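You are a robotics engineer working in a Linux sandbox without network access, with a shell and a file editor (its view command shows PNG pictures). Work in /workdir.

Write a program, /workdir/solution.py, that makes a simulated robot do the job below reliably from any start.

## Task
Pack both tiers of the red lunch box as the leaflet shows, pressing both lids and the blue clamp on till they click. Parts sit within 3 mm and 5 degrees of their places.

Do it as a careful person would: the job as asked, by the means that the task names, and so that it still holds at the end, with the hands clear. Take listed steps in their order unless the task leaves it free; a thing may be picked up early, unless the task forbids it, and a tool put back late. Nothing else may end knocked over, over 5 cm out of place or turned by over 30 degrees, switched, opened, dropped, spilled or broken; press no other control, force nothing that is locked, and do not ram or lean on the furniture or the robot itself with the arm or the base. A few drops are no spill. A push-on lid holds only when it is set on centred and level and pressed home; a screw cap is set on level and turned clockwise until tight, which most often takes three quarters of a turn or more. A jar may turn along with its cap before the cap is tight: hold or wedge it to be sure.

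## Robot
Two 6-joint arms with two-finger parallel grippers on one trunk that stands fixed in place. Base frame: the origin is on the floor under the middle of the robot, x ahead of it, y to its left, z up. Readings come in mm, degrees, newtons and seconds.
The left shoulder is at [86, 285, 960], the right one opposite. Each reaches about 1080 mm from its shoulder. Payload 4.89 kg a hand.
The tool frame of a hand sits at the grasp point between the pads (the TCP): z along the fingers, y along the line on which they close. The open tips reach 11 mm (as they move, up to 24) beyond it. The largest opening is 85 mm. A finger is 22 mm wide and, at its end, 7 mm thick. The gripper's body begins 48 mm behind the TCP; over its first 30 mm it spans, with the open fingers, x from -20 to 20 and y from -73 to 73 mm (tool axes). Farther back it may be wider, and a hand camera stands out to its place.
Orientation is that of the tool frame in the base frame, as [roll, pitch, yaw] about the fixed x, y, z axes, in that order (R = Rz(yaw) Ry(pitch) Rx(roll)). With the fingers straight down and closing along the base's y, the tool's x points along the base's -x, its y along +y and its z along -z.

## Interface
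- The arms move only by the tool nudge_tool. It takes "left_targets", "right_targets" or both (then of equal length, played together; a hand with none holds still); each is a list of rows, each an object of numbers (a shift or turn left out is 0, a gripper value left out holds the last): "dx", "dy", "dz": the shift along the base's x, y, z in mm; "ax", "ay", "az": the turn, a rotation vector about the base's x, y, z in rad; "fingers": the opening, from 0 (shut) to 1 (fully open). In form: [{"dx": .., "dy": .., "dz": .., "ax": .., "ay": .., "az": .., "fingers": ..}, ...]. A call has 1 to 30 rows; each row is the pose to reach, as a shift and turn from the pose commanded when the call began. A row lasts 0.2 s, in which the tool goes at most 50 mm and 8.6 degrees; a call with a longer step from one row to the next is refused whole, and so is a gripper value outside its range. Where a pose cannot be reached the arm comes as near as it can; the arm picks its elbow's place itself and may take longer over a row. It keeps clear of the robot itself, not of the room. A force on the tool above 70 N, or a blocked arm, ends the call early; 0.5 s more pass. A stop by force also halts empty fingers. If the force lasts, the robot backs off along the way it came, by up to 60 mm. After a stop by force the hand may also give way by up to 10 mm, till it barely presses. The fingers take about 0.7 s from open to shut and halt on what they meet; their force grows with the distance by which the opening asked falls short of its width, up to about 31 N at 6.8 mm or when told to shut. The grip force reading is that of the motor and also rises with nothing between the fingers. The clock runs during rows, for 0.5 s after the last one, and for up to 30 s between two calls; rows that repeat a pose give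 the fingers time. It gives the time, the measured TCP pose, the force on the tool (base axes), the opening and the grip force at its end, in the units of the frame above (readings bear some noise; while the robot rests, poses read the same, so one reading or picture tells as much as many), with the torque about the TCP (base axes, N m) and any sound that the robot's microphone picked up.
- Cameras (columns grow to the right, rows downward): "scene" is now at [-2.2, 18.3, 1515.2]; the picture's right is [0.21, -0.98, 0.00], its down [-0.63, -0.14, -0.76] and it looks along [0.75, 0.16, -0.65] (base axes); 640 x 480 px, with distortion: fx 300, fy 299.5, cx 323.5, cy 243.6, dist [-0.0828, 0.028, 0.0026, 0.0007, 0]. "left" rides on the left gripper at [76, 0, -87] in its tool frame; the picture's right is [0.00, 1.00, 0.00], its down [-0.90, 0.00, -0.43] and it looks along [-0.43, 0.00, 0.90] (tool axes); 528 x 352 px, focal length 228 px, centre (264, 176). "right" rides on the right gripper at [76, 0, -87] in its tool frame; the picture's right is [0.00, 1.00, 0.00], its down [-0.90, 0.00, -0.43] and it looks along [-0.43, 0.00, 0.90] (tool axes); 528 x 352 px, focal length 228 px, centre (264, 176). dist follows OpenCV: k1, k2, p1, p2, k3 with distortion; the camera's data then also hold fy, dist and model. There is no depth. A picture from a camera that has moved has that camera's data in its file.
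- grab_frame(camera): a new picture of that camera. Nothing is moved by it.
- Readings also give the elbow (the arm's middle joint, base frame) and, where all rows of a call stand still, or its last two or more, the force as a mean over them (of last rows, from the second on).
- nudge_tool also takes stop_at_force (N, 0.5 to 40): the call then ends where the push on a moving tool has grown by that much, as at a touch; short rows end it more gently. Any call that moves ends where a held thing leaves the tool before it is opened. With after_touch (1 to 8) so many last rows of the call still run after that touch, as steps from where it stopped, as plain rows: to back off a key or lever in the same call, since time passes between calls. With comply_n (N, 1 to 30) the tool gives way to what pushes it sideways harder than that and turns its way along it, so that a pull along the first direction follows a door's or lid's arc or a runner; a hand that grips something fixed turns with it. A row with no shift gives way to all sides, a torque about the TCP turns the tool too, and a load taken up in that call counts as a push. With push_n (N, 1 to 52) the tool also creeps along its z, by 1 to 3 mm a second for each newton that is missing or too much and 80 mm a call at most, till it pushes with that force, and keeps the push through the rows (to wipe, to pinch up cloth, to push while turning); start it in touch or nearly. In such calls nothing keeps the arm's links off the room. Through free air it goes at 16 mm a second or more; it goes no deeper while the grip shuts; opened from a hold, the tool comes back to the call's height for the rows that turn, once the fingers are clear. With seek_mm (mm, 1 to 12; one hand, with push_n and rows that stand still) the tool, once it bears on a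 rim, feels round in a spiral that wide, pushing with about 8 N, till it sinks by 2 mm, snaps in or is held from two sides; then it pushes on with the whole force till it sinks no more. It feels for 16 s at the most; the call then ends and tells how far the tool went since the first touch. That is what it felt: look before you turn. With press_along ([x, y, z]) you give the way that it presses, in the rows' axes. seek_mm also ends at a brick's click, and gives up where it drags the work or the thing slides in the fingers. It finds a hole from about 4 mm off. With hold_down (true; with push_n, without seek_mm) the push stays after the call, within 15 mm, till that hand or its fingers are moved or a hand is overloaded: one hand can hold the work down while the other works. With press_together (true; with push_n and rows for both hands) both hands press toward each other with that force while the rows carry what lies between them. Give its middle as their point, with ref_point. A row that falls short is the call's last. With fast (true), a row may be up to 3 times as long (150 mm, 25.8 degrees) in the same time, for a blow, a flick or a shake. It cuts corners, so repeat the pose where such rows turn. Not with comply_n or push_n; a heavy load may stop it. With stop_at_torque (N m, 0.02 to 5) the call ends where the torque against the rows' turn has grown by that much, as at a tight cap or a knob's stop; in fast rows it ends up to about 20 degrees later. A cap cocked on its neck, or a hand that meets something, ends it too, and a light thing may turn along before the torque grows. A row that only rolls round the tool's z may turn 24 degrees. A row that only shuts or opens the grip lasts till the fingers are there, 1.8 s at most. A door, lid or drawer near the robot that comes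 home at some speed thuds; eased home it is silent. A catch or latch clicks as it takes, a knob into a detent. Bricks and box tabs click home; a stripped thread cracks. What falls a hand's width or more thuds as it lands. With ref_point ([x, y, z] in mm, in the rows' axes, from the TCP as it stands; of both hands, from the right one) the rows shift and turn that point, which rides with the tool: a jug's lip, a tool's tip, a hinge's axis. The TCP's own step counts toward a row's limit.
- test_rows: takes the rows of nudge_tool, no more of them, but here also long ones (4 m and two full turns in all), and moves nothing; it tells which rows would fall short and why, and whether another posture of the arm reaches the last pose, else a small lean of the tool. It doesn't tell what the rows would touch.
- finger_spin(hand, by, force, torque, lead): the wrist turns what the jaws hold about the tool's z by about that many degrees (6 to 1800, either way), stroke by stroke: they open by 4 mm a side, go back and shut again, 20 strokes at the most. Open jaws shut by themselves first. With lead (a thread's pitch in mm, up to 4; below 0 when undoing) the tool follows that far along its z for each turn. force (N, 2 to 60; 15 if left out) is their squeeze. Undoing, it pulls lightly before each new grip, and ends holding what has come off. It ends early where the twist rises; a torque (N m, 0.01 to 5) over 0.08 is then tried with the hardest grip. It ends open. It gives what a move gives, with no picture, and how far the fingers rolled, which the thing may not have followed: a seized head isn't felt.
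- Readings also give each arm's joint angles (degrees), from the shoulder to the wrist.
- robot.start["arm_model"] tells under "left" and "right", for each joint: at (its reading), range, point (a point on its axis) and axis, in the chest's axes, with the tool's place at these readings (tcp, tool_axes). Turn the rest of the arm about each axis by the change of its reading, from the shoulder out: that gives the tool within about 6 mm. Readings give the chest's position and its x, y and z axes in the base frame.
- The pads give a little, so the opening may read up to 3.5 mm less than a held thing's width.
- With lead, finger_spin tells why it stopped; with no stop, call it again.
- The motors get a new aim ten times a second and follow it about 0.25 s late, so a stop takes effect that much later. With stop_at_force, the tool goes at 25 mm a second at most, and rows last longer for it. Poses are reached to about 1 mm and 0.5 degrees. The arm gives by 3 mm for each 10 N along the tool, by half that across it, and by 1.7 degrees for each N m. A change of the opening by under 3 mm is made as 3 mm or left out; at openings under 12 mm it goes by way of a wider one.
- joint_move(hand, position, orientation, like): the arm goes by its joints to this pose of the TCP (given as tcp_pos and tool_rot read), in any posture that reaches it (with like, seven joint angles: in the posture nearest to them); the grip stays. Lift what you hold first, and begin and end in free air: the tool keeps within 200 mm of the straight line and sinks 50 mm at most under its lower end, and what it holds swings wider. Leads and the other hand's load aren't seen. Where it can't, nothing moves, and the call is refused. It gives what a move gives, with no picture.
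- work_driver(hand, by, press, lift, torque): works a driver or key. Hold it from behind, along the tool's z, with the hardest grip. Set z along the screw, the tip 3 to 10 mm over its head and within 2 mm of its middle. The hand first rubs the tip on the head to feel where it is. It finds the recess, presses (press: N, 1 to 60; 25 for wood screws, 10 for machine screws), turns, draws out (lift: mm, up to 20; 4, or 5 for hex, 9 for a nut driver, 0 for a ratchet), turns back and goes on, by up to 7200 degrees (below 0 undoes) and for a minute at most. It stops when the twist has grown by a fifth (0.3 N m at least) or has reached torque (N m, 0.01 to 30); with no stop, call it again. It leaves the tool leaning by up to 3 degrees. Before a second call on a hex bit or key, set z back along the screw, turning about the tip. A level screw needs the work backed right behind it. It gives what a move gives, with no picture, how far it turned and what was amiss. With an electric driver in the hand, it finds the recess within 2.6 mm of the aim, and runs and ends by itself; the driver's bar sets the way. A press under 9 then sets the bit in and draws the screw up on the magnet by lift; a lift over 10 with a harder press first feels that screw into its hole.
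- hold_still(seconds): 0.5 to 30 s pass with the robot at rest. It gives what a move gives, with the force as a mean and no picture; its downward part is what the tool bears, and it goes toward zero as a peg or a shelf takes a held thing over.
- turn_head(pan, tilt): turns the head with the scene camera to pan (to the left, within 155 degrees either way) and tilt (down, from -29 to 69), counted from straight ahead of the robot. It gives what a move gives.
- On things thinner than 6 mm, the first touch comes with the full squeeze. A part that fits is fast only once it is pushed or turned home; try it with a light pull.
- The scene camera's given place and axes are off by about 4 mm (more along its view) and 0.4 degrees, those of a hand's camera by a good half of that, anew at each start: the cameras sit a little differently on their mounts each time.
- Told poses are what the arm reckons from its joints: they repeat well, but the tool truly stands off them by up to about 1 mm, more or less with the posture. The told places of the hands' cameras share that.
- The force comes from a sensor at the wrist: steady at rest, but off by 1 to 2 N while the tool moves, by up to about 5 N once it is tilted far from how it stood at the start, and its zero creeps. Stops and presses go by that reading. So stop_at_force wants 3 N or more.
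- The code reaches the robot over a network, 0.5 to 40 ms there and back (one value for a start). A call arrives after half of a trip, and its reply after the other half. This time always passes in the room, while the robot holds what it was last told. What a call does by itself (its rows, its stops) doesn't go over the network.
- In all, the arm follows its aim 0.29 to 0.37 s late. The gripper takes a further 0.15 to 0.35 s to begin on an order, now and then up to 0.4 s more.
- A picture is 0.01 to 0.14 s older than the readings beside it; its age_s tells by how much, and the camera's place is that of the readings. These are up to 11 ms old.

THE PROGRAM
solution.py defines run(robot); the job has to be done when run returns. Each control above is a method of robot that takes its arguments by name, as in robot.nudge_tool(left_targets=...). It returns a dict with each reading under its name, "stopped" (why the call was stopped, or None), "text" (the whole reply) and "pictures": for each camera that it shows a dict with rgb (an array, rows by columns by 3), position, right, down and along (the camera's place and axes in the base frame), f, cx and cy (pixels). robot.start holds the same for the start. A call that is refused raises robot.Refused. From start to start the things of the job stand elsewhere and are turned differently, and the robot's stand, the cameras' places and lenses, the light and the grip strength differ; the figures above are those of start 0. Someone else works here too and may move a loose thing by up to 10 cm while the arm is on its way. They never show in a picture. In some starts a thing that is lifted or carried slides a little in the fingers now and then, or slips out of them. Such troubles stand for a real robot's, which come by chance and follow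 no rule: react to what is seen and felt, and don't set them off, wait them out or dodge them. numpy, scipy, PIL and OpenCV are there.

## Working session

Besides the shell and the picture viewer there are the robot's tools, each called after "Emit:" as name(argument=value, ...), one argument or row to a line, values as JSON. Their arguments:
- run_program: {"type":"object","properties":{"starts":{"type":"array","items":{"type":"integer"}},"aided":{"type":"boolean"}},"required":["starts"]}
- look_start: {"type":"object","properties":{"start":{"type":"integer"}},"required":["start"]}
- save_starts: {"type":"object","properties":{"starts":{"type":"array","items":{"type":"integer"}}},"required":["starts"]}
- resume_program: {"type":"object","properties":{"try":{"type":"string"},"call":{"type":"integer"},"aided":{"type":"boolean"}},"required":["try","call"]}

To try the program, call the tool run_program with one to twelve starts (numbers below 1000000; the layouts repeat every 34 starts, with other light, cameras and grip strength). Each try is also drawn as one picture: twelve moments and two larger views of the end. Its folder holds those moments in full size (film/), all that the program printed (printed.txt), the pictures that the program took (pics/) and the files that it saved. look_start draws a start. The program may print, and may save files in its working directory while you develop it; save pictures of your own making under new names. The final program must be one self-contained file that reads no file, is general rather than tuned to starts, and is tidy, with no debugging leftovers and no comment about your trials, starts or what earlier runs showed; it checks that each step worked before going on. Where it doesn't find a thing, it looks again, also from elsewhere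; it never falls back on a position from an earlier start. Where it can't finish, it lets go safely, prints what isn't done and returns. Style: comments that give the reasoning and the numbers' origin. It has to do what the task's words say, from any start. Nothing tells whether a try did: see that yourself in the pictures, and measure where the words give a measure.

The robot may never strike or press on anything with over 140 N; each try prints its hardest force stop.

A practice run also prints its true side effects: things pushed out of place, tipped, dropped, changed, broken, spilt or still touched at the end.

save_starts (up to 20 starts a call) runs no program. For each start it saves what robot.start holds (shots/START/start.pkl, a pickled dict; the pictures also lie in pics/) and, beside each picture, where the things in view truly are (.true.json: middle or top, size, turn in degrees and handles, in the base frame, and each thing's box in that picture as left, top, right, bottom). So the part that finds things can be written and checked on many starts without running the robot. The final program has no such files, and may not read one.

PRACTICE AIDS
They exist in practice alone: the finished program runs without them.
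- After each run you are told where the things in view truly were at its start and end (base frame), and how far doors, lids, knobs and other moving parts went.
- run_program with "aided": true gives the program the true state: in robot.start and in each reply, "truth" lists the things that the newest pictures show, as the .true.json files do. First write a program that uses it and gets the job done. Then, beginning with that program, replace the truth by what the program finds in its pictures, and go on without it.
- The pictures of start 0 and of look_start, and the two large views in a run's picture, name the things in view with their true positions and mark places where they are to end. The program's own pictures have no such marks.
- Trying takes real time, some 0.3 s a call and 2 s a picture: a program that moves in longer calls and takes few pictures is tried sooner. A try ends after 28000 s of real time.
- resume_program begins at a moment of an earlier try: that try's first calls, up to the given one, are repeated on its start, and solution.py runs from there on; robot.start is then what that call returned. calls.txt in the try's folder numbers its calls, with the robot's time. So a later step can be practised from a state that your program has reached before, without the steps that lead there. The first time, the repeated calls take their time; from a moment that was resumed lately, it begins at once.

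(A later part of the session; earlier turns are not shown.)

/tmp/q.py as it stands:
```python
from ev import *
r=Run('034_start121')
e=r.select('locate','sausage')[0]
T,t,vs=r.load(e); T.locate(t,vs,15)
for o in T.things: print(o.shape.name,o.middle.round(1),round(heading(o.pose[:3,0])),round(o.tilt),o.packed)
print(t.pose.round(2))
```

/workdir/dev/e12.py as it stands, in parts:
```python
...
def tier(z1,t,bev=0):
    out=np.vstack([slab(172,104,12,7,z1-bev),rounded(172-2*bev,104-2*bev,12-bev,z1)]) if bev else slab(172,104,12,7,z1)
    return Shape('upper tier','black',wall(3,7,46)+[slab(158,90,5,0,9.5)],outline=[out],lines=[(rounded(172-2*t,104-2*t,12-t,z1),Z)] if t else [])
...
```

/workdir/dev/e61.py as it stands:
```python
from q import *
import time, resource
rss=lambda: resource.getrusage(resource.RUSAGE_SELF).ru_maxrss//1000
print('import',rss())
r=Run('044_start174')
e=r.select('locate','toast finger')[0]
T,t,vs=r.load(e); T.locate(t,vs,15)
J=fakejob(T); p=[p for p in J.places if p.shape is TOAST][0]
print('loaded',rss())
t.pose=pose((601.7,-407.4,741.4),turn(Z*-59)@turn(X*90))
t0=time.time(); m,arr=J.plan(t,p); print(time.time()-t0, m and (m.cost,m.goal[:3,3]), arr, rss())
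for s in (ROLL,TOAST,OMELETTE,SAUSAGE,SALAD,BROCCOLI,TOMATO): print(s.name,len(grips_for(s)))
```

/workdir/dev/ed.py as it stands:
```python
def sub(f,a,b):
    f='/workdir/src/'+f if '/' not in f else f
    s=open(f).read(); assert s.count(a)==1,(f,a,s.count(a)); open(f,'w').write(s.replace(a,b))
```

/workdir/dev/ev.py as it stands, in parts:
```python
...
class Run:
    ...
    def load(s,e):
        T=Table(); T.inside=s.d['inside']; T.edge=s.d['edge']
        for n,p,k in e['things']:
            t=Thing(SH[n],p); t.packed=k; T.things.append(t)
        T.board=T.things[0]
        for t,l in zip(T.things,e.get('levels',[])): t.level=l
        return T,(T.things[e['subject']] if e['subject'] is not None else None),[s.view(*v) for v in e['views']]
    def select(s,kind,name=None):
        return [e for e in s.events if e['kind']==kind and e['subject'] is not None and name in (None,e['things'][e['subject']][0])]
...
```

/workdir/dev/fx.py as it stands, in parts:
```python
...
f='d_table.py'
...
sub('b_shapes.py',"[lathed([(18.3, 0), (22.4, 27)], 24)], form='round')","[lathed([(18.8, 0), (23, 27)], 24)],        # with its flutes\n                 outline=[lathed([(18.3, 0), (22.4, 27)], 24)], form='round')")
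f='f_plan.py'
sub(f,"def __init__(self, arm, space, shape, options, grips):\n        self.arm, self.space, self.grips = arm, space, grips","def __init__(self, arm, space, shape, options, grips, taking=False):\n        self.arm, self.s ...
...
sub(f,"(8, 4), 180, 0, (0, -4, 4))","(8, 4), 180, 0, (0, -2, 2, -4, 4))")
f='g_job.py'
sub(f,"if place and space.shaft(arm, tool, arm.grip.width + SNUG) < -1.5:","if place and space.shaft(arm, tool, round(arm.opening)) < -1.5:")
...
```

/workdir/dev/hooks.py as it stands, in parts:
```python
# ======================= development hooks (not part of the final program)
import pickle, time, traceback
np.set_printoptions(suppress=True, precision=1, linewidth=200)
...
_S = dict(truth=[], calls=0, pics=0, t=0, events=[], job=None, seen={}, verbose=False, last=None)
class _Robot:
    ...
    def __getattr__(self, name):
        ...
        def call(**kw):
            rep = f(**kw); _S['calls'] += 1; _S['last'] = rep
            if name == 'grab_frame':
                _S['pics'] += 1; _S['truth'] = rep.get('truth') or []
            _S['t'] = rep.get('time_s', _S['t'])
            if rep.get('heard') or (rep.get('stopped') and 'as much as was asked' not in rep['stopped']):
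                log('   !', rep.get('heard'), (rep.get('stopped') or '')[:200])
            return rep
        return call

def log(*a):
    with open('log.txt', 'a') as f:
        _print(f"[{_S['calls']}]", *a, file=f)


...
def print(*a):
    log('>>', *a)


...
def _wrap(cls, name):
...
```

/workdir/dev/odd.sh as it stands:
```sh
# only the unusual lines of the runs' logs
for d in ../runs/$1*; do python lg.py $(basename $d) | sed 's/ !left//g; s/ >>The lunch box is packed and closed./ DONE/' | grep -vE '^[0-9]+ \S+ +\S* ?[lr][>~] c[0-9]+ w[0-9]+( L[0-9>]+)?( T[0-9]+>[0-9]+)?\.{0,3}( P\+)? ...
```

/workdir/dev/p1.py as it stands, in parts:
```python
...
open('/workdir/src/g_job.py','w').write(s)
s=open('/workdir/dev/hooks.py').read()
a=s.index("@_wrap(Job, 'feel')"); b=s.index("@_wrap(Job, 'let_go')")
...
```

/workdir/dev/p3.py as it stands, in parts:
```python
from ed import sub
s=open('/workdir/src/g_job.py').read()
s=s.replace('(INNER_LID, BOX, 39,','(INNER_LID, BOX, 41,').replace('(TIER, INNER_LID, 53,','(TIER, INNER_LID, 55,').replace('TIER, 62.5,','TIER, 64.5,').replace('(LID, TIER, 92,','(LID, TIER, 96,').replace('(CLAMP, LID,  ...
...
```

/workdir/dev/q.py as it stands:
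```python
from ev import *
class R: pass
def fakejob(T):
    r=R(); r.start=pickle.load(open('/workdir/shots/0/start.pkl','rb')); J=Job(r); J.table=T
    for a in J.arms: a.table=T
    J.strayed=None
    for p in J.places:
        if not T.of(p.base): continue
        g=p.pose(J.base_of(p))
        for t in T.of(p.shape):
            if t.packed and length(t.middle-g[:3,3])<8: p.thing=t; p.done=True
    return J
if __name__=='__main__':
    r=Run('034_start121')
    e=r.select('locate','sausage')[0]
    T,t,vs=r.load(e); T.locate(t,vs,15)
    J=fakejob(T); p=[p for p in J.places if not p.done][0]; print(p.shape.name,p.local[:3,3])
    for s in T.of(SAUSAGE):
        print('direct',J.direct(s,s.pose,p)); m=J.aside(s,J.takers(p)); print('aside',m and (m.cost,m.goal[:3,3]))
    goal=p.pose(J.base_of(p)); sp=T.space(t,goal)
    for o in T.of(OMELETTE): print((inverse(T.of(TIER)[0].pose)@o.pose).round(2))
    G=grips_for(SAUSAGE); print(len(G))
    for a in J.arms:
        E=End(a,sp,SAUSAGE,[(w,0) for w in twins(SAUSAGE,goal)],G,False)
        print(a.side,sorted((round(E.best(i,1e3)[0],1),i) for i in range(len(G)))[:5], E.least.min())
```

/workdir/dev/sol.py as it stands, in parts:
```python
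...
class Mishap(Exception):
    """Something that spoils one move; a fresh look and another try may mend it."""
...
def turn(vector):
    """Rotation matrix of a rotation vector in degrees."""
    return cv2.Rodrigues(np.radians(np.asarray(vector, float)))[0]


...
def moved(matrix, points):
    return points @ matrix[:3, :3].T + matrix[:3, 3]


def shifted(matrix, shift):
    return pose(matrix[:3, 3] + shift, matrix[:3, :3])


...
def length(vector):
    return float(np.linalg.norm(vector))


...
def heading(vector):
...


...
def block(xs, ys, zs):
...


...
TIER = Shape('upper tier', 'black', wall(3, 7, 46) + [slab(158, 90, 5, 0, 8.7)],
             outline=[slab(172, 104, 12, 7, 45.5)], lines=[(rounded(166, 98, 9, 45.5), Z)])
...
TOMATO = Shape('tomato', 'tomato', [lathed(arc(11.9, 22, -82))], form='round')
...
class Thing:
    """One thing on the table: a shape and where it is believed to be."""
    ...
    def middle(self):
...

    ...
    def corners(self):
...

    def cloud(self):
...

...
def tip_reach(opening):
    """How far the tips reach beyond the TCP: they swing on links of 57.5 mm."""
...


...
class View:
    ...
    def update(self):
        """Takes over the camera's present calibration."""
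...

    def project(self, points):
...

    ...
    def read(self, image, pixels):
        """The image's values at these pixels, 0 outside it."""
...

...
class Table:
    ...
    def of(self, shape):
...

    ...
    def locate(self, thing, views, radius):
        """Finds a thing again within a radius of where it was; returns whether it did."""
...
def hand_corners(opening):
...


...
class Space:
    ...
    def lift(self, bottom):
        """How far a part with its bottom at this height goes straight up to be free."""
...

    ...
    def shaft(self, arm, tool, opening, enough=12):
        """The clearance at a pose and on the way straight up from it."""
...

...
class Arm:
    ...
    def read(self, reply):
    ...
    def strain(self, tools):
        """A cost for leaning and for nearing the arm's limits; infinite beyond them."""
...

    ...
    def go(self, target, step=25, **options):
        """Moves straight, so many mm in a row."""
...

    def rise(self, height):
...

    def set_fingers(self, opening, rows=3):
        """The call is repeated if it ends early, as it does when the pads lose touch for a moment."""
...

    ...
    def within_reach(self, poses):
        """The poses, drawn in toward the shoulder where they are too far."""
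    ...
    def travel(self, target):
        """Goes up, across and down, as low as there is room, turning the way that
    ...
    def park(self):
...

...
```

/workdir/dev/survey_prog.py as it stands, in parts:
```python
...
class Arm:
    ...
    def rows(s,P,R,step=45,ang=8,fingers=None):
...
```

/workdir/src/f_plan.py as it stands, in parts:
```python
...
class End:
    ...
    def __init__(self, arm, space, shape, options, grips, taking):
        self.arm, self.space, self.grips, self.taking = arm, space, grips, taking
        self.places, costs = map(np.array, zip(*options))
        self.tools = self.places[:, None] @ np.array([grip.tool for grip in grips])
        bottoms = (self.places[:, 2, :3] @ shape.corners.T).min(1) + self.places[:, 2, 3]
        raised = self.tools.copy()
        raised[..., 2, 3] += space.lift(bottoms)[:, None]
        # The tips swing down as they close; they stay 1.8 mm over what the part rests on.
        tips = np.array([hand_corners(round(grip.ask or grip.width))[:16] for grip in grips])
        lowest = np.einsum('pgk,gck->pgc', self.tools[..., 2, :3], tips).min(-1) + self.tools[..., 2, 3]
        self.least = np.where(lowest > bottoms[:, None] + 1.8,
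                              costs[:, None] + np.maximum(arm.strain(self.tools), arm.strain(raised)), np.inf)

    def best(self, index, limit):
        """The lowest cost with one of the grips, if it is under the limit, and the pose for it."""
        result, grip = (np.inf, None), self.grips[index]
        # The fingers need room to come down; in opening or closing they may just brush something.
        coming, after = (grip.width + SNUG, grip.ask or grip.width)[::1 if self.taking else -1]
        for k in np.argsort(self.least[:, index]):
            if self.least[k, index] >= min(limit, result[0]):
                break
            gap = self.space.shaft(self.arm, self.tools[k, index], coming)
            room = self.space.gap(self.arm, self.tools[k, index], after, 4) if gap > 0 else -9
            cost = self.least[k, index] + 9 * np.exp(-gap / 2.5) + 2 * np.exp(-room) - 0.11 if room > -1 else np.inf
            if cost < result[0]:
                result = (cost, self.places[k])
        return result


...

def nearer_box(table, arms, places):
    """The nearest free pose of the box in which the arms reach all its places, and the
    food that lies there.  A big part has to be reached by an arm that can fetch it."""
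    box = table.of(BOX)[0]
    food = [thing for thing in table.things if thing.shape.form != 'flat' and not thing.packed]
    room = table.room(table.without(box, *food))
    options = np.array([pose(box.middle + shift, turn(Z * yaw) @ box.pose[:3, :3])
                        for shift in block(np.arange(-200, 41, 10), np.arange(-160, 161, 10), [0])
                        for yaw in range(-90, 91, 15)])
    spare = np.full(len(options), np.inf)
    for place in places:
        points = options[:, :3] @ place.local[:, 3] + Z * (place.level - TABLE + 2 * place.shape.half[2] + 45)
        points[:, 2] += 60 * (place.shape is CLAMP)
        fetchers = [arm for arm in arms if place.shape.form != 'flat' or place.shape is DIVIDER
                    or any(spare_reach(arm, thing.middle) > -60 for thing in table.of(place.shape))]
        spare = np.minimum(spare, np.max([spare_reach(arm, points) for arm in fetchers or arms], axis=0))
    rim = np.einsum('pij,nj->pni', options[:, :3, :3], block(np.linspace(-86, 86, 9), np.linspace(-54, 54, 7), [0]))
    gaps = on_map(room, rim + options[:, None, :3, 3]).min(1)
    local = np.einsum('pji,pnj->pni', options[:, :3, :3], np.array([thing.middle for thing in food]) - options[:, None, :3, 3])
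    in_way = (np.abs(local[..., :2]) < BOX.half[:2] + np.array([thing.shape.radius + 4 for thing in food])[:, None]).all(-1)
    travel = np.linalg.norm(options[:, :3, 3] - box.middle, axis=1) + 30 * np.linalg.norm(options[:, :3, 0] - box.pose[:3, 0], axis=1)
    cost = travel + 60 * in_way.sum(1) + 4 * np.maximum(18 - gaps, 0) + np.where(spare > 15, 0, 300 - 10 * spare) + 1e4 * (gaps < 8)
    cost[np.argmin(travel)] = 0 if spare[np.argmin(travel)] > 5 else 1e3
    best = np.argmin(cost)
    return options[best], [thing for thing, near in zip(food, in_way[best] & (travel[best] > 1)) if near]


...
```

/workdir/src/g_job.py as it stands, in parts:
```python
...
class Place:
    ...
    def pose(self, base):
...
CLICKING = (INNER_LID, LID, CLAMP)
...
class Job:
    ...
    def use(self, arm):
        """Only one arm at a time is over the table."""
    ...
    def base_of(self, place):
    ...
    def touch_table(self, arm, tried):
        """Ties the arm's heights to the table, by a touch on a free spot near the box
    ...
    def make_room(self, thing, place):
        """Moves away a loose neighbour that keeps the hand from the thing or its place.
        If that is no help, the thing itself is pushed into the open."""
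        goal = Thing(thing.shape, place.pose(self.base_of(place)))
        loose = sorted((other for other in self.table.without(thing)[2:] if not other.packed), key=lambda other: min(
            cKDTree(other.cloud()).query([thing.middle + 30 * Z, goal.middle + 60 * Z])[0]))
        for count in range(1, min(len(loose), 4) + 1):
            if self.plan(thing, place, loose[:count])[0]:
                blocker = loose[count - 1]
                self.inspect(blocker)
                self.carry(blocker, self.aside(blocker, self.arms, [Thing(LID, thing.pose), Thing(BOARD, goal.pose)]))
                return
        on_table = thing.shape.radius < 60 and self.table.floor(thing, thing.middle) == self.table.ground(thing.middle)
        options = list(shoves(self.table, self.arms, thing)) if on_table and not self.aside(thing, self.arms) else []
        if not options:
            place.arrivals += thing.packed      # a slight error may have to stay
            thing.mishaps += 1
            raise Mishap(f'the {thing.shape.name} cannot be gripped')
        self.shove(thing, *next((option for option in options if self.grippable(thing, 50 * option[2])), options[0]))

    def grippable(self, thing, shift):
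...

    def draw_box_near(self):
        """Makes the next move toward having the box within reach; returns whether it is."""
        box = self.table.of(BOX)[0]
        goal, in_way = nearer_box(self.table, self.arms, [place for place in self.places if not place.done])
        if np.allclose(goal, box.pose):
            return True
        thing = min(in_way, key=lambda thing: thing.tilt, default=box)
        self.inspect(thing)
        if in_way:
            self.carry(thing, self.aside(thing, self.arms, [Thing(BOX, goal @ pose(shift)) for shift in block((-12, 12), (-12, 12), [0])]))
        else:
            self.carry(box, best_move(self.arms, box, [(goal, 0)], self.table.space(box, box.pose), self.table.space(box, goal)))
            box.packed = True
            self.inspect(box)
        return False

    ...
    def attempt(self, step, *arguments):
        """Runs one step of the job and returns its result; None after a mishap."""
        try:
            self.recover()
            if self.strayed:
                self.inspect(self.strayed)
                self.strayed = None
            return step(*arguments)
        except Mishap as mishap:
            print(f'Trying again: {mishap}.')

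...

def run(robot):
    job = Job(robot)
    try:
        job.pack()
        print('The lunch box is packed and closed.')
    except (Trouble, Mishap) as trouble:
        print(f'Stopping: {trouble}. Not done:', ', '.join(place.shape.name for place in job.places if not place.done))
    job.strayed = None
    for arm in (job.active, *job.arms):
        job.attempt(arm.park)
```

```bash
cd /workdir/dev && cat > p.py <<'EOF'
from ed import sub
sub('f_plan.py', """        self.places, costs = map(np.array, zip(*options))
        self.tools = self.places[:, None] @ np.array([grip.tool for grip in grips])
        bottoms = (self.places[:, 2, :3] @ shape.corners.T).min(1) + self.places[:, 2, 3]
        raised = self.tools.copy()
        raised[..., 2, 3] += space.lift(bottoms)[:, None]
        # The tips swing down as they close; they stay 1.8 mm over what the part rests on.
        tips = np.array([hand_corners(round(grip.ask or grip.width))[:16] for grip in grips])
        lowest = np.einsum('pgk,gck->pgc', self.tools[..., 2, :3], tips).min(-1) + self.tools[..., 2, 3]
        self.least = np.where(lowest > bottoms[:, None] + 1.8,
                              costs[:, None] + np.maximum(arm.strain(self.tools), arm.strain(raised)), np.inf)
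""", """        self.places = [place for place, _ in options]
        self.least = np.full((len(options), len(grips)), np.inf)        # the costs before room is considered
        holds = np.array([grip.tool for grip in grips])
        tips = np.array([hand_corners(round(grip.ask or grip.width))[:16] for grip in grips])
        for least, (place, cost) in zip(self.least, options):
            tools, bottom = place @ holds, moved(place, shape.corners)[:, 2].min()
            # The tips swing down as they close; they stay 1.8 mm over what the part rests on.
            free = np.einsum('gk,gck->gc', tools[:, 2, :3], tips).min(1) + tools[:, 2, 3] > bottom + 1.8
            raised = pose(Z * space.lift(bottom)) @ tools[free]
            least[free] = cost + np.maximum(arm.strain(tools[free]), arm.strain(raised))
""")
sub('f_plan.py', """            gap = self.space.shaft(self.arm, self.tools[k, index], coming)
            room = self.space.gap(self.arm, self.tools[k, index], after, 4) if gap > 0 else -9
""", """            tool = self.places[k] @ grip.tool
            gap = self.space.shaft(self.arm, tool, coming)
            room = self.space.gap(self.arm, tool, after, 4) if gap > 0 else -9
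""")
sub('g_job.py', """        if not options:
            place.arrivals += thing.packed      # a slight error may have to stay
            thing.mishaps += 1
""", """        if not options:
            place.arrivals += thing.packed      # a slight error may have to stay
            thing.mishaps += 1
            if thing.packed and thing.shape.form != 'flat' and length((goal.middle - thing.middle)[:2]) > 2.5:
                return self.drag(thing, (goal.middle - thing.middle) * (1, 1, 0))
""")
sub('g_job.py', """    def draw_box_near(self):
""", """    def drag(self, thing, way):
        \"\"\"Draws food along under the shut fingertips, where they cannot get around it.
        A tomato rolls, and so comes only half as far as they go.\"\"\"
        top = np.r_[thing.middle[:2], thing.cloud()[:, 2].max() + tip_reach(0)]
        way, space = way * (2 if thing.shape is TOMATO else 1), self.table.space(thing, thing.pose)
        options = [(arm, pose(top - way / 4, turn(Z * yaw) @ turn(Y * 180)))
                   for arm in self.arms for yaw in range(0, 360, 10)]
        gaps = [min(space.shaft(arm, shifted(tool, shift), 0) for shift in (0 * way, way)) - arm.strain(tool) / 10
                for arm, tool in options]
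        if max(gaps) < 0:
            raise Mishap(f'the {thing.shape.name} cannot be touched')
        arm, tool = options[np.argmax(gaps)]
        self.use(arm).set_fingers(0)
        arm.travel(arm.within_reach([shifted(tool, Z * 50)])[0])
        if not arm.go(shifted(tool, Z * 1.5), 4, stop_at_force=3):
            arm.go(shifted(tool, Z * -1), 1, pressing=True)       # 2 to 3 N, too little for a dent
            arm.go(shifted(arm.aim, way), 1, pressing=True, stop_at_force=4)
        arm.rise(50)

    def draw_box_near(self):
""")
EOF
python p.py
python - <<'EOF'
import re
s=open('hooks.py').read()
print(s[s.index('def run(robot)'):])
EOF
cat > mkexp.py <<'EOF'
# python mkexp.py RUN CALL -> exp15.py : goes on with the job from the state logged at that call
import sys,pickle,base64,zlib
d=pickle.load(open(f'/workdir/runs/{sys.argv[1]}/events.pkl','rb'))
e=[e for e in d['events'] if e['call']<=int(sys.argv[2])][-1]
blob=base64.b64encode(zlib.compress(pickle.dumps(dict(things=e['things'],levels=e['levels'],inside=d['inside'],edge=d['edge'],cameras=d['cameras'])))).decode()
open('exp15.py','w').write('''

def _stock(self):
    import base64, zlib
    d = pickle.loads(zlib.decompress(base64.b64decode(%r)))
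    SH = {s.name: s for s in globals().values() if isinstance(s, Shape)}
    T = self.table; T.inside = d['inside']; T.edge = d['edge']; _S['job'] = self
    for (n, p, k), l in zip(d['things'], d['levels']):
        t = Thing(SH[n], p); t.packed = k; t.level = l; T.things.append(t)
    T.board = T.things[0]
    for a in self.arms: a.camera.__dict__.update(d['cameras'][a.side])
    for p in self.places:
        g = p.pose(self.base_of(p))
        for t in T.of(p.shape):
            if t.packed and length(t.middle - g[:3, 3]) < 8: p.thing = t; p.done = True
    last = [p for p in self.places if p.done][-1]; last.done = last.shape in CLICKING
    for arm in self.arms: arm.park()
    for arm in self.arms: self.touch_table(arm, [])


Job.take_stock = _stock
''' % blob)
EOF
python mkexp.py 044_start171 1077; cat build.py
```

```text
def run(robot):
    t0 = time.time()
    import os; log('cwd', os.getcwd())
    try:
        _run(_Robot(robot))
    except Exception:
        print(traceback.format_exc().strip())
    job = _S['job']
    if job:
        pickle.dump(dict(events=_S['events'], inside=job.table.inside, edge=job.table.edge,
                         cameras={a.side: a.camera.__dict__ for a in job.arms}), open('events.pkl', 'wb'))
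    _print(open('log.txt').read().splitlines()[-1][:200])
    log('END', _S['t'], 'pics', _S['pics'], 'real', round(time.time() - t0), 'cpu', round(time.process_time()))


@_wrap(Job, 'correct')
def _(f, job, arm, step):
    log(f'  correct by {step[:3, 3]} {heading(step[:3, 0]):.1f}')
    return f(job, arm, step)


@_wrap(Job, 'recheck')
def _(f, job, place, views):
    was = [p for p in job.places if p.done]; f(job, place, views)
    for p in was:
        p.done or log(f'  REOPEN {p.shape.name} s{support(p.thing, views, job.table.without(p.thing)):.2f}')

import sys,glob
src=''.join(open(f).read() for f in sorted(glob.glob('/workdir/src/*.py')))
for extra in sys.argv[1:]:
    src+=open(f'/workdir/dev/{extra}.py').read()
compile(src,'solution.py','exec'); open('/workdir/solution.py','w').write(src); print(len(src.splitlines()),'lines')
```

```bash
cd /workdir/dev && python - <<'EOF'
s=open('hooks.py').read()
s=s.replace("""            _S['t'] = rep.get('time_s', _S['t'])
""","""            _S['t'] = rep.get('time_s', _S['t'])
            mem = resource.getrusage(resource.RUSAGE_SELF).ru_maxrss // 1000
            if mem > _S.get('mem', 0) + 100:
                _S['mem'] = mem; log('   mem', mem)
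""").replace("import pickle, time, traceback","import pickle, time, traceback, resource")
s+='''

@_wrap(Job, 'drag')
def _(f, job, thing, way):
    log(f'>> DRAG {thing.shape.name} {way}')
    return f(job, thing, way)


@_wrap(Job, 'shove')
def _(f, job, thing, arm, tool, way):
    log(f'>> SHOVE {thing.shape.name} {way}')
    return f(job, thing, arm, tool, way)
'''
open('hooks.py','w').write(s)
EOF
python build.py hooks && python e61.py | head -3; python build.py hooks exp15
```

```text
2591 lines
import 103
loaded 258
3.454524517059326 (np.float64(11.3513980024373), array([640. , 196. , 739.7])) False 258
2612 lines
```

Emit:
resume_program(
  try="044_start171",
  call=1077,
  aided=true,
)

```text
start 171: the program ran to its end; ended at 2089 s after 0 calls; force stops 0; side effects: none; picture: runs/045_start171/film.png
truly, at the start (base frame, mm): lunch box middle [776.0, 144.0, 753.0], turned -94.0 degrees; box divider middle [657.0, 274.0, 747.0], turned 19.0 degrees; side dish tier middle [801.0, 335.0, 753.0], turned -4.0 degrees; rice roll middle [653.0, 72.0, 745.0], turned -70.0 degrees; rice roll middle [843.0, -230.0, 757.0], turned -137.0 degrees; rice roll middle [680.0, -23.0, 757.0], turned -58.0 degrees; sesame toast finger middle [640.0, -354.0, 740.0], turned 114.0 degrees; sesame toast finger middle [719.0, -363.0, 740.0], turned -26.0 degrees; salad cup middle [719.0, -150.0, 755.0], turned -2.0 degrees; stew cup middle [812.0, 2.0, 755.0], turned -17.0 degrees; omelette slice middle [689.0, -238.0, 754.0], turned -42.0 degrees; omelette slice middle [968.0, 200.0, 742.0], turned 3.0 degrees; small sausage middle [919.0, 108.0, 739.0], turned 143.0 degrees; small sausage middle [831.0, -348.0, 739.0], turned 135.0 degrees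; cherry tomato middle [868.0, 42.0, 741.0], turned 83.0 degrees; cherry tomato middle [680.0, -354.0, 741.0], turned 180.0 degrees
truly, at the end (base frame, mm): lunch box middle [776.0, 144.0, 753.0], turned -94.0 degrees; side dish tier middle [776.0, 145.0, 808.0], turned 86.0 degrees; salad cup middle [781.0, 202.0, 807.0], turned -10.0 degrees; stew cup middle [772.0, 86.0, 807.0], turned -28.0 degrees; omelette slice middle [788.0, 144.0, 805.0], turned 86.0 degrees; omelette slice middle [812.0, 142.0, 805.0], turned 86.0 degrees; small sausage middle [765.0, 146.0, 802.0], turned 86.0 degrees; small sausage middle [741.0, 147.0, 802.0], turned 86.0 degrees; cherry tomato middle [744.0, 202.0, 804.0], turned -25.0 degrees; cherry tomato middle [738.0, 88.0, 804.0], turned 153.0 degrees; broccoli floret middle [815.0, 197.0, 805.0], turned -119.0 degrees; broccoli floret middle [807.0, 88.0, 805.0], turned -167.0 degrees; sealing lid middle [776.0, 144.0, 781.0], turned 86.0 degrees; lunch box lid middle [940.0, 530.0, 741.0], turned -118.0 degrees; lid clamp middle [987.0, 357.0, 787.0], turned -28.0 degrees; cypress board middle [770.0, -140.0, 736.0], turned -90.0 degrees
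KeyError: 'right'
```

```bash
cd /workdir/dev && python - <<'EOF'
s=open('mkexp.py').read()
s=s.replace("Job.take_stock = _stock\n","""Job.take_stock = _stock
_job_init = Job.__init__


def _init(self, robot):
    robot.start = dict(robot.start, pictures={s: robot.grab_frame(camera=s)['pictures'][s] for s in ('left', 'right')})
    _job_init(self, robot)


Job.__init__ = _init
""")
open('mkexp.py','w').write(s)
EOF
python mkexp.py 044_start171 1077; python build.py hooks exp15
```

```text
2621 lines
```

Emit:
resume_program(
  try="044_start171",
  call=1077,
  aided=true,
)

```text
start 171: the program ran to its end; ended at 3131 s after 255 calls; force stops 0; side effects: none; picture: runs/046_start171/film.png
truly, at the start (base frame, mm): lunch box middle [776.0, 144.0, 753.0], turned -94.0 degrees; box divider middle [657.0, 274.0, 747.0], turned 19.0 degrees; side dish tier middle [801.0, 335.0, 753.0], turned -4.0 degrees; rice roll middle [653.0, 72.0, 745.0], turned -70.0 degrees; rice roll middle [843.0, -230.0, 757.0], turned -137.0 degrees; rice roll middle [680.0, -23.0, 757.0], turned -58.0 degrees; sesame toast finger middle [640.0, -354.0, 740.0], turned 114.0 degrees; sesame toast finger middle [719.0, -363.0, 740.0], turned -26.0 degrees; salad cup middle [719.0, -150.0, 755.0], turned -2.0 degrees; stew cup middle [812.0, 2.0, 755.0], turned -17.0 degrees; omelette slice middle [689.0, -238.0, 754.0], turned -42.0 degrees; omelette slice middle [968.0, 200.0, 742.0], turned 3.0 degrees; small sausage middle [919.0, 108.0, 739.0], turned 143.0 degrees; small sausage middle [831.0, -348.0, 739.0], turned 135.0 degrees; cherry tomato middle [868.0, 42.0, 741.0], turned 83.0 degrees; cherry tomato middle [680.0, -354.0, 741.0], turned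 180.0 degrees
truly, at the end (base frame, mm): lunch box middle [776.0, 144.0, 753.0], turned -94.0 degrees; side dish tier middle [776.0, 145.0, 808.0], turned 86.0 degrees; salad cup middle [781.0, 202.0, 807.0], turned -10.0 degrees; stew cup middle [772.0, 86.0, 807.0], turned -28.0 degrees; omelette slice middle [788.0, 144.0, 805.0], turned 86.0 degrees; omelette slice middle [812.0, 142.0, 805.0], turned 86.0 degrees; small sausage middle [765.0, 146.0, 802.0], turned 86.0 degrees; small sausage middle [741.0, 147.0, 802.0], turned 86.0 degrees; cherry tomato middle [744.0, 202.0, 804.0], turned -25.0 degrees; cherry tomato middle [738.0, 88.0, 804.0], turned 153.0 degrees; broccoli floret middle [815.0, 197.0, 805.0], turned -119.0 degrees; broccoli floret middle [807.0, 88.0, 805.0], turned -167.0 degrees; sealing lid middle [776.0, 144.0, 781.0], turned 86.0 degrees; lunch box lid middle [940.0, 530.0, 741.0], turned -118.0 degrees; lid clamp middle [987.0, 357.0, 787.0], turned -28.0 degrees
[253] >> Stopping: the tomato does not get into its place. Not done: tomato, red lid, clamp
```

```bash
cd /workdir/runs; grep -v follow 046_start171/log.txt | cut -c1-150 | head -40
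```

```text
[0] cwd /workdir/runs/046_start171
[1]    mem 105
[7]   stop 9.5 above; F [-0.8 -1.  -0.3] T [-129.9  110.3  -29.2]
[15]   stop 9.7 above; F [ 0.1 -0.2 -0.8] T [-10. -30.  -0.]
[24]   locate tomato r15 True at [738.1  87.8 804.5] s0.58 moved 0.7 err [ 0.1 -0.2  0.5] yaw 0.0 tilt 0/103 
[24]   check tomato OFF [ 4.5  2.5 -0.1] turn 0.0 TRUE [ 4.3  2.1 -0. ] tilt 103
[24] >> DRAG tomato [-2.2  4.7  0. ]
[24] >> Trying again: the tomato cannot be touched.
[31]   locate tomato r15 True at [737.9  87.8 804.5] s0.64 moved 0.6 err [-0.1 -0.2  0.5] yaw 0.0 tilt 0/103 
[31]   check tomato OFF [ 4.4  1.9 -0.1] turn 0.0 TRUE [ 4.3  2.1 -0. ] tilt 103
[31] >> DRAG tomato [-1.6  4.5  0. ]
[31] >> Trying again: the tomato cannot be touched.
[37]   locate tomato r15 True at [737.8  87.8 804.5] s0.69 moved 0.1 err [-0.2 -0.2  0.5] yaw 0.0 tilt 0/103 
[37]   check tomato OFF [ 4.4  1.9 -0.1] turn 0.0 TRUE [ 4.3  2.1 -0. ] tilt 103
[37] >> DRAG tomato [-1.6  4.5  0. ]
[37] >> Trying again: the tomato cannot be touched.
[44]   locate tomato r15 True at [737.5  87.7 804.5] s0.70 moved 0.2 err [-0.5 -0.3  0.5] yaw 0.0 tilt 0/103 
[44]   check tomato OFF [ 4.6  1.8 -0.1] turn 0.0 TRUE [ 4.3  2.1 -0. ] tilt 103
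[44] >> DRAG tomato [-1.4  4.7  0. ]
[44] >> Trying again: the tomato cannot be touched.
[52]   locate tomato r15 True at [737.8  87.8 804.5] s0.68 moved 0.4 err [-0.2 -0.2  0.5] yaw 0.0 tilt 0/103 
[52]   check tomato OFF [ 4.4  2.1 -0.1] turn 0.0 TRUE [ 4.3  2.1 -0. ] tilt 103
[52] >> DRAG tomato [-1.8  4.6  0. ]
[52] >> Trying again: the tomato cannot be touched.
[59]   locate tomato r15 True at [737.7  87.9 804.5] s0.66 moved 0.4 err [-0.3 -0.1  0.5] yaw 0.0 tilt 0/103 
[59]   check tomato OFF [ 4.4  1.7 -0.1] turn 0.0 TRUE [ 4.3  2.1 -0. ] tilt 103
[59] >> DRAG tomato [-1.4  4.5  0. ]
[59] >> Trying again: the tomato cannot be touched.
[67]   locate tomato r15 True at [737.5  88.  804.5] s0.61 moved 0.2 err [-0.5 -0.   0.5] yaw 0.0 tilt 0/103 
[67]   check tomato OFF [ 4.3  1.6 -0.1] turn 0.0 TRUE [ 4.3  2.1 -0. ] tilt 103
[67] >> DRAG tomato [-1.3  4.4  0. ]
[67] >> Trying again: the tomato cannot be touched.
[75]   locate tomato r15 True at [737.8  87.7 804.5] s0.63 moved 0.5 err [-0.2 -0.3  0.5] yaw 0.0 tilt 0/103 
[75]   check tomato OFF [ 4.6  2.  -0.1] turn 0.0 TRUE [ 4.3  2.1 -0. ] tilt 103
[75] >> DRAG tomato [-1.7  4.7  0. ]
[75] >> Trying again: the tomato cannot be touched.
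[83]   locate tomato r15 True at [737.7  87.9 804.5] s0.59 moved 0.3 err [-0.3 -0.1  0.5] yaw 0.0 tilt 0/103 
[83]   check tomato OFF [ 4.3  2.  -0.1] turn 0.0 TRUE [ 4.3  2.1 -0. ] tilt 103
[83] >> DRAG tomato [-1.7  4.4  0. ]
[83] >> Trying again: the tomato cannot be touched.
```

```bash
cd /workdir/dev && cat > p.py <<'EOF'
from ed import sub
s=open('/workdir/src/g_job.py').read()
a=s.index("        top = np.r_[thing.middle[:2], thing.cloud()[:, 2].max() + tip_reach(0)]"); b=s.index("        self.use(arm).set_fingers(0)\n        arm.travel(arm.within_reach([shifted(tool, Z * 50)])[0])")
s=s[:a]+"""        way = way * (2 if thing.shape is TOMATO else 1)
        arm, tool = best_touch(self.table, self.arms, thing, way)
"""+s[b:]
open('/workdir/src/g_job.py','w').write(s)
sub('f_plan.py', "def nearer_box(", '''def best_touch(table, arms, thing, way):
    """The arm and pose with most room for shut fingertips that stand on a thing and then go this way.
    Their end is 14 by 22 mm, so they need not be right over its middle."""
    space = table.space(thing, thing.pose)
    top = np.r_[thing.middle[:2], thing.cloud()[:, 2].max() + tip_reach(0)] - way / 4
    options = []
    for arm, yaw, shift in itertools.product(arms, range(0, 360, 15), block((-4, 0, 4), (-2.5, 0, 2.5), [0])):
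        tool = pose(top, turn(Z * yaw) @ turn(Y * 180)) @ pose(shift)
        if np.isfinite(strain := arm.strain(tool)):
            gap = min(space.shaft(arm, pushing, 0, 3) for pushing in (tool, shifted(tool, way)))
            if gap > 0:
                options.append((strain / 10 + length(shift) / 5 - gap, arm, tool))
    if not options:
        raise Mishap(f'the {thing.shape.name} cannot be touched')
    return min(options, key=lambda option: option[0])[1:]


def nearer_box(''')
EOF
python p.py; python build.py hooks; cat > e62.py <<'EOF'
from q import *
import time
r=Run('044_start171')
e=[e for e in r.select('locate','tomato') if e['call']==1077][0]
T,t,vs=r.load(e); T.locate(t,vs,15)
J=fakejob(T); tier=T.of(TIER)[0]; P=t.pose
for off in ((4.7,1.7),(6,0),(9,-1),(3,-1),(12,3),(0,3),(-6,0)):
    t.pose=tier.pose@pose((55.2+off[0],-36+off[1],-3.5)); way=-2*tier.pose[:3,:3]@np.r_[off,0]
    t0=time.time()
    try:
        a,tool=best_touch(T,J.arms,t,way); print(off,a.side,(inverse(tier.pose)@tool)[:3,3],round(heading(tier.pose[:3,:3].T@tool[:3,1])),T.space(t,t.pose).shaft(a,tool,0),round(time.time()-t0,1))
    except Mishap as m: print(off,m)
EOF
python e62.py; python build.py hooks exp15
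```

```text
2601 lines
(4.7, 1.7) left [ 62.09 -30.96  31.72] -86 0.3984375 0.7
(6, 0) left [ 64.21 -36.    31.72] -176 1.45916748046875 0.7
(9, -1) left [ 68.54 -35.01  31.72] -86 0.048828125 0.6
(3, -1) left [ 59.71 -37.5   31.72] -176 0.1380615234375 0.7
(12, 3) the tomato cannot be touched
(0, 3) the tomato cannot be touched
(-6, 0) left [ 46.21 -36.    31.72] -176 1.50689697265625 0.7
2631 lines
```

```bash
cd /workdir/dev && cat > p.py <<'EOF'
from ed import sub
sub('f_plan.py', """            if gap > 0:
                options.append((strain / 10""", """            if gap > -1:        # it may just brush something
                options.append((strain / 10""")
EOF
python p.py; python build.py hooks; python e62.py | cut -c1-60; python build.py hooks exp15
```

```text
2601 lines
(4.7, 1.7) left [ 62.09 -30.96  31.72] -86 0.3984375 0.6
(6, 0) left [ 64.21 -36.    31.72] -176 1.45916748046875 0.6
(9, -1) left [ 68.71 -37.5   31.72] 169 -0.3646240234375 0.6
(3, -1) left [ 59.71 -37.5   31.72] -176 0.1380615234375 0.6
(12, 3) left [ 69.05 -29.28  31.72] -86 -0.8021240234375 0.6
(0, 3) the tomato cannot be touched
(-6, 0) left [ 46.21 -36.    31.72] -176 1.50689697265625 0.
2631 lines
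```

Emit:
resume_program(
  try="044_start171",
  call=1077,
  aided=true,
)

```text
start 171: the program ran to its end; ended at 2518 s after 165 calls; force stops 0; side effects: none; picture: runs/047_start171/film.png
truly, at the start (base frame, mm): lunch box middle [776.0, 144.0, 753.0], turned -94.0 degrees; box divider middle [657.0, 274.0, 747.0], turned 19.0 degrees; side dish tier middle [801.0, 335.0, 753.0], turned -4.0 degrees; rice roll middle [653.0, 72.0, 745.0], turned -70.0 degrees; rice roll middle [843.0, -230.0, 757.0], turned -137.0 degrees; rice roll middle [680.0, -23.0, 757.0], turned -58.0 degrees; sesame toast finger middle [640.0, -354.0, 740.0], turned 114.0 degrees; sesame toast finger middle [719.0, -363.0, 740.0], turned -26.0 degrees; salad cup middle [719.0, -150.0, 755.0], turned -2.0 degrees; stew cup middle [812.0, 2.0, 755.0], turned -17.0 degrees; omelette slice middle [689.0, -238.0, 754.0], turned -42.0 degrees; omelette slice middle [968.0, 200.0, 742.0], turned 3.0 degrees; small sausage middle [919.0, 108.0, 739.0], turned 143.0 degrees; small sausage middle [831.0, -348.0, 739.0], turned 135.0 degrees; cherry tomato middle [868.0, 42.0, 741.0], turned 83.0 degrees; cherry tomato middle [680.0, -354.0, 741.0], turned 180.0 degrees
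truly, at the end (base frame, mm): lunch box middle [778.0, 144.0, 753.0], turned -93.0 degrees; side dish tier middle [777.0, 144.0, 808.0], turned 87.0 degrees; sealing lid middle [778.0, 144.0, 781.0], turned 87.0 degrees; lunch box lid middle [777.0, 144.0, 836.0], turned 86.0 degrees; lid clamp middle [778.0, 144.0, 803.0], turned -93.0 degrees
[164] >> The lunch box is packed and closed.
```

```bash
cd /workdir/runs; grep -v "follow\|locate" 047_start171/log.txt | cut -c1-150 | head -24
```

```text
[0] cwd /workdir/runs/047_start171
[1]    mem 105
[7]   stop 9.3 above; F [-0.5 -1.2 -0.6] T [-180.    40.3  -39.7]
[15]   stop 9.7 above; F [ 0.1  0.1 -0.6] T [ 90.  -20.   -9.9]
[24]   check tomato OFF [ 4.4  2.5 -0.1] turn 0.0 TRUE [ 4.3  2.1 -0. ] tilt 103
[24] >> DRAG tomato [-2.2  4.6  0. ]
[40]   check tomato OFF [ 4.9  1.4 -0.1] turn 0.0 TRUE [ 4.3  2.1 -0. ] tilt 103
[40] >> DRAG tomato [-1.1  5.   0. ]
[55]   check tomato OFF [ 9.2 -0.7 -0.1] turn 0.0 TRUE [ 8.4  0.4 -0. ] tilt 77
[55] >> DRAG tomato [1.3 9.1 0. ]
[58]   stop 14.1 above; F [-0.4 -1.4 -1.8] T [-214.2  129.   -29.8]
[69]   check tomato OFF [ 8.9 -0.7 -0.1] turn 0.0 TRUE [ 7.8 -0.8 -0. ] tilt 77
[69] >> DRAG tomato [1.2 8.8 0. ]
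[85]   check tomato ok [-0.1 -0.7 -0.1] turn 0.0 TRUE [-0.2 -1.2 -0. ] tilt 115
[90] MOVE red lid left -> place c0.0 g0.0 w26 lean 0>0 tilt 0>0
[97]   close w26.0 True 26.0/29.6 
[105]   in hand s0.69 shift [0.6 0.1 2.2] turn [ 0.   2.3 -0.4] opening 26.0 (no truth)
[117]   feel at [-0.1  0.2 -0.2] above 3.5 lever [106.2 -15.1] F 3.0 -> [-1.   0.5  0.2]
[130]    ! snap 
[131]   press from 2.0: True 0.9/1N/0.3 0.1/3N/0.3 -0.1/7N/0.3 -0.3/11N/0.4 -0.4/13N/0.3 -1.0/16N/0.4 -0.9/0N/0.1
[131]   let go at bottom 94.2 F [ 0.  -1.5  0.1] opening 26.0>42.0
[138] MOVE clamp left -> place c6.3 g1.1 w8 lean 20>20 tilt 0>0
[144]   close w8.0 True 8.0/29.8 
[147]   in hand s0.61 shift [-0.1  0.1  0.3] turn [ 0.1  1.9 -0.4] opening 8.0 (no truth)
```

```bash
cd /workdir/dev && cat > e63.py <<'EOF'
from ev import *
r=Run('044_start171'); rows=[]
for call in (926,979,1028,1077):
    e=[e for e in r.select('locate','tomato') if e['call']==call][0]
    T,t,vs=r.load(e); row=[]
    for v,(n,*_) in list(zip(vs,e['views']))[:2]:
        u,w=v.project(t.middle[None])[0][:2] if not isinstance(v.project(t.middle[None]),tuple) else v.project(t.middle[None])[0][0]
        im=cv2.imread(r.files[n]); row.append(cv2.resize(cv2.getRectSubPix(im,(56,56),(float(u),float(w))),(280,280),interpolation=cv2.INTER_CUBIC))
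    rows.append(np.vstack(row))
cv2.imwrite('/workdir/tmp/a.png',np.hstack(rows))
EOF
python e63.py
```

```text
(no output)
```

View /workdir/tmp/a.png

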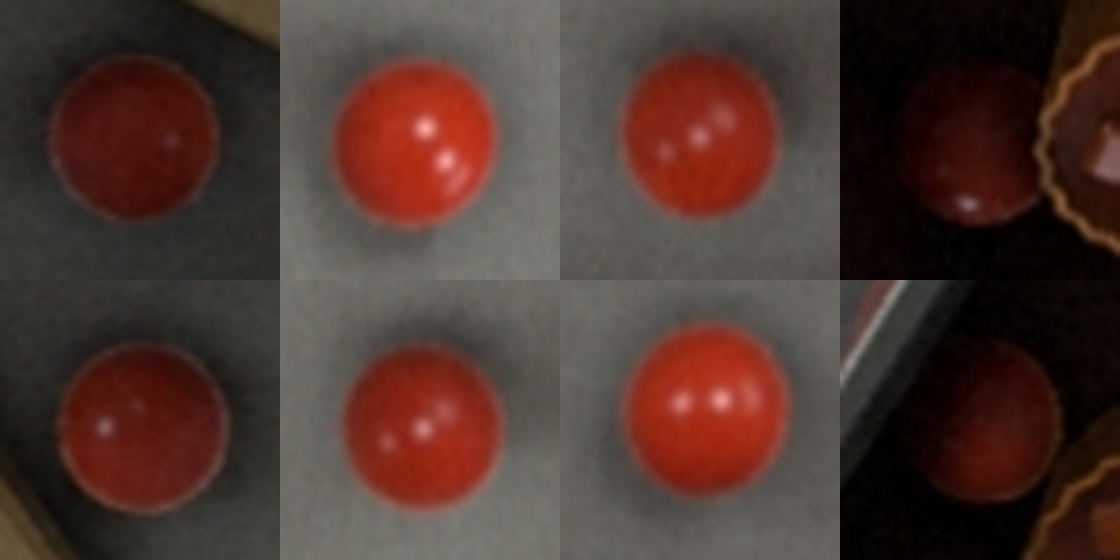

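```bash
cd /workdir/dev && bash odd.sh 044 | cut -c1-150 | grep -v "^END\|DONE$" | head -90; python st_place.py 044 | tail -15
```

```text
== 044_start170
269 rice  r~ L2>10 T102>90 >>the right arm was stopped in row 3 (right hand): the held thing left the to
547 white l> >>the left arm was stopped in row 13 (left hand): the held thing left the too >>The white lid is not where it was; looking for it. >>The 
667 salad l> OFF sala[1.1 1.7 0. ]t0.0 (1.2,2.,t0)
1003 sausa l> ok (0.6,0.1,t144)
== 044_start171
160 rice  l> >>the left arm was stopped in row 3 (left hand): the held thing left the tool
425 white l> >>the left arm was stopped in row 7 (left hand): the held thing left the tool
859 brocc l> OFF broc[-0.7 1.7 -0. ]t0.0
926 tomat l> ok (0.6,0.1,t0) OFF broc[-1.5 -1.8 -0. ]t0.1 ok
979 tomat r> stop 22.2 above; F [0.1 0.1 0.5] T [ 18. -31.3 9.9] >>the tomato met something on its way down.
1028 tomat l> OFF toma[ 4.4 1.9 -0.1]t0.0 (4.3,2.1,t103) >>the tomato cannot be gripped. OFF toma[ 4.7 1.7 -0.1]t0.0 (4.3,2.1,t103) >>the tomato canno
== 044_start172
298 toast r> OFF toas[ 1.8 -0.1 0. ]t0.4 (1.7,0.1,t0)
340 toast l> C ok (0.5,2.,t0)
== 044_start173
467 stew  r> OFF stew[-1.6 0.1 -0. ]t0.0 (-1.2,1.,t0)
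== 044_start174
415 toast l> ok (-0.7,1.,t0) >>The toast finger is not where it was; looking for it.
615 salad l> L10>10 OFF sala[ 2.1 -0. 0. ]t0.0 (2.2,1.,t0)
== 044_start175
313 toast l> L10>10 OFF toas[ 2. 0.1 -0. ]t0.1 (1.3,-0.2,t0)
== 044_start176
279 toast l> OFF toas[ 1.7 -0.1 0. ]t1.2 (1.6,-0.5,t0)
== 044_start177
70 divid l> L10>10 >>the left arm was stopped in row 4 (left hand): the held thing left the tool
91 divid l> L10>10 >>the left arm was stopped in row 19 (left hand): the held thing left the too >>The divider is not where it was; looking for it.
457 upper l> >>the upper tier does not sit in the hand as it should.
486 upper l> >>the left arm was stopped in row 8 (left hand): the held thing left the tool
549 salad r> OFF sala[-1.4 0.8 0. ]t0.0 (-0.5,1.2,t0)
694 omele l~ T90>90 ! thud  >>the omelette slice has slipped out of the hand.
762 omele r> L10>10 ok (0.5,0.9,t0) >>The sausage is not where it was; looking for it.
887 sausa l> ok (1.1,0.7,t144)
1100 tomat r> L10>10 ok (-1.5,0.9,t140)
== 044_start178
560 stew  l> OFF stew[-1.5 0.6 0. ]t0.0 (-1.6,0.7,t0)
930 brocc l> ok >>The tomato is not where it was; looking for it.
== 044_start179
170 rice  r> L10>10 ok (-2.,-0.1,t0)
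916 tomat l> ok (-0.2,-1.2,t103)
== 044_start180
631 sausa l> L10>10 OFF saus[-1.2 -1.2 -0. ]t0.6 (-1.2,-1.2,t0)
719 sausa l> ok (-0.6,-0.8,t108)
917 tomat l> ok (0.5,-2.1,t0)
== 044_start181
772 brocc l> ok (-110.8,-1.,t0)
811 tomat r> ok (0.8,0.,t0) >>The tomato is not where it was; looking for it.
divider    n12 true mean [-0.1  0.3] sd [0.5 0.5] >2: 0 | meas-true mean [ 0.2 -0.2] sd [0.6 0.5] max [0.9 0.8]
rice roll  n36 true mean [-0.1  0.1] sd [0.8 0.6] >2: 1 | meas-true mean [0. 0.] sd [0.5 0.5] max [1.1 1.1]
toast fing n26 true mean [0.2 0.5] sd [0.9 0.7] >2: 1 | meas-true mean [ 0.  -0.2] sd [0.6 0.6] max [0.7 1.2]
044 172:340(1.7,g1.1) 044 174:530(-1.6,g1.1) 044 176:328(1.6,g1.0)
salad cup  n14 true mean [0.7 0.4] sd [0.9 0.9] >2: 2 | meas-true mean [-0.3 -0.2] sd [0.5 0.4] max [1.1 1. ]
stew cup   n13 true mean [-0.2  0.5] sd [0.7 0.5] >2: 0 | meas-true mean [-0.3 -0.4] sd [0.4 0.5] max [1.  1.2]
omelette s n22 true mean [ 0.1 -0.1] sd [0.5 0.7] >2: 0 | meas-true mean [-0.2 -0.2] sd [0.4 0.5] max [1.8 0.9]
sausage    n23 true mean [0. 0.] sd [0.7 0.7] >2: 0 | meas-true mean [-0.1 -0.2] sd [0.5 0.5] max [0.7 0.8]
tomato     n22 true mean [0.2 0.1] sd [1.1 1. ] >2: 2 | meas-true mean [-0.1 -0.1] sd [0.6 0.4] max [0.7 1. ]
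broccoli   n1 true mean [0.6 0.1] sd [0. 0.] >2: 0 | meas-true mean [-0.1 -0.3] sd [0.1 0.3] max [0.1 0.3]
```

```bash
cd /workdir/dev && cat > p.py <<'EOF'
from ed import sub
sub('g_job.py', """        except Mishap as mishap:
            print(f'Trying again: {mishap}.')""", """        except (Mishap, ValueError, IndexError) as mishap:     # the last two where a picture has nothing to fit
            print(f'Trying again: {mishap}.')""")
sub('g_job.py', "    except (Trouble, Mishap) as trouble:\n", "    except Exception as trouble:        # whatever it is, the hands still have to be emptied and cleared\n")
EOF
python p.py; cat >> hooks.py <<'EOF'


_old_print = print


def print(*a):
    import sys
    e = sys.exc_info()[1]
    if e is not None and not isinstance(e, (Mishap, Trouble)):
        log('>> UNEXPECTED', traceback.format_exc())
    _old_print(*a)
EOF
python build.py hooks; grep -n "^class Trouble" -A8 ../src/*.py | cut -c1-150
```

```text
2612 lines
../src/a_geometry.py:26:class Trouble(Exception):
../src/a_geometry.py-27-    """Something that keeps the job from being finished."""
../src/a_geometry.py-28-
../src/a_geometry.py-29-
../src/a_geometry.py-30-class Mishap(Exception):
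../src/a_geometry.py-31-    """Something that spoils one move; a fresh look and another try may mend it."""
../src/a_geometry.py-32-
../src/a_geometry.py-33-
../src/a_geometry.py-34-# ------------------------------------------------------------------ geometry
```

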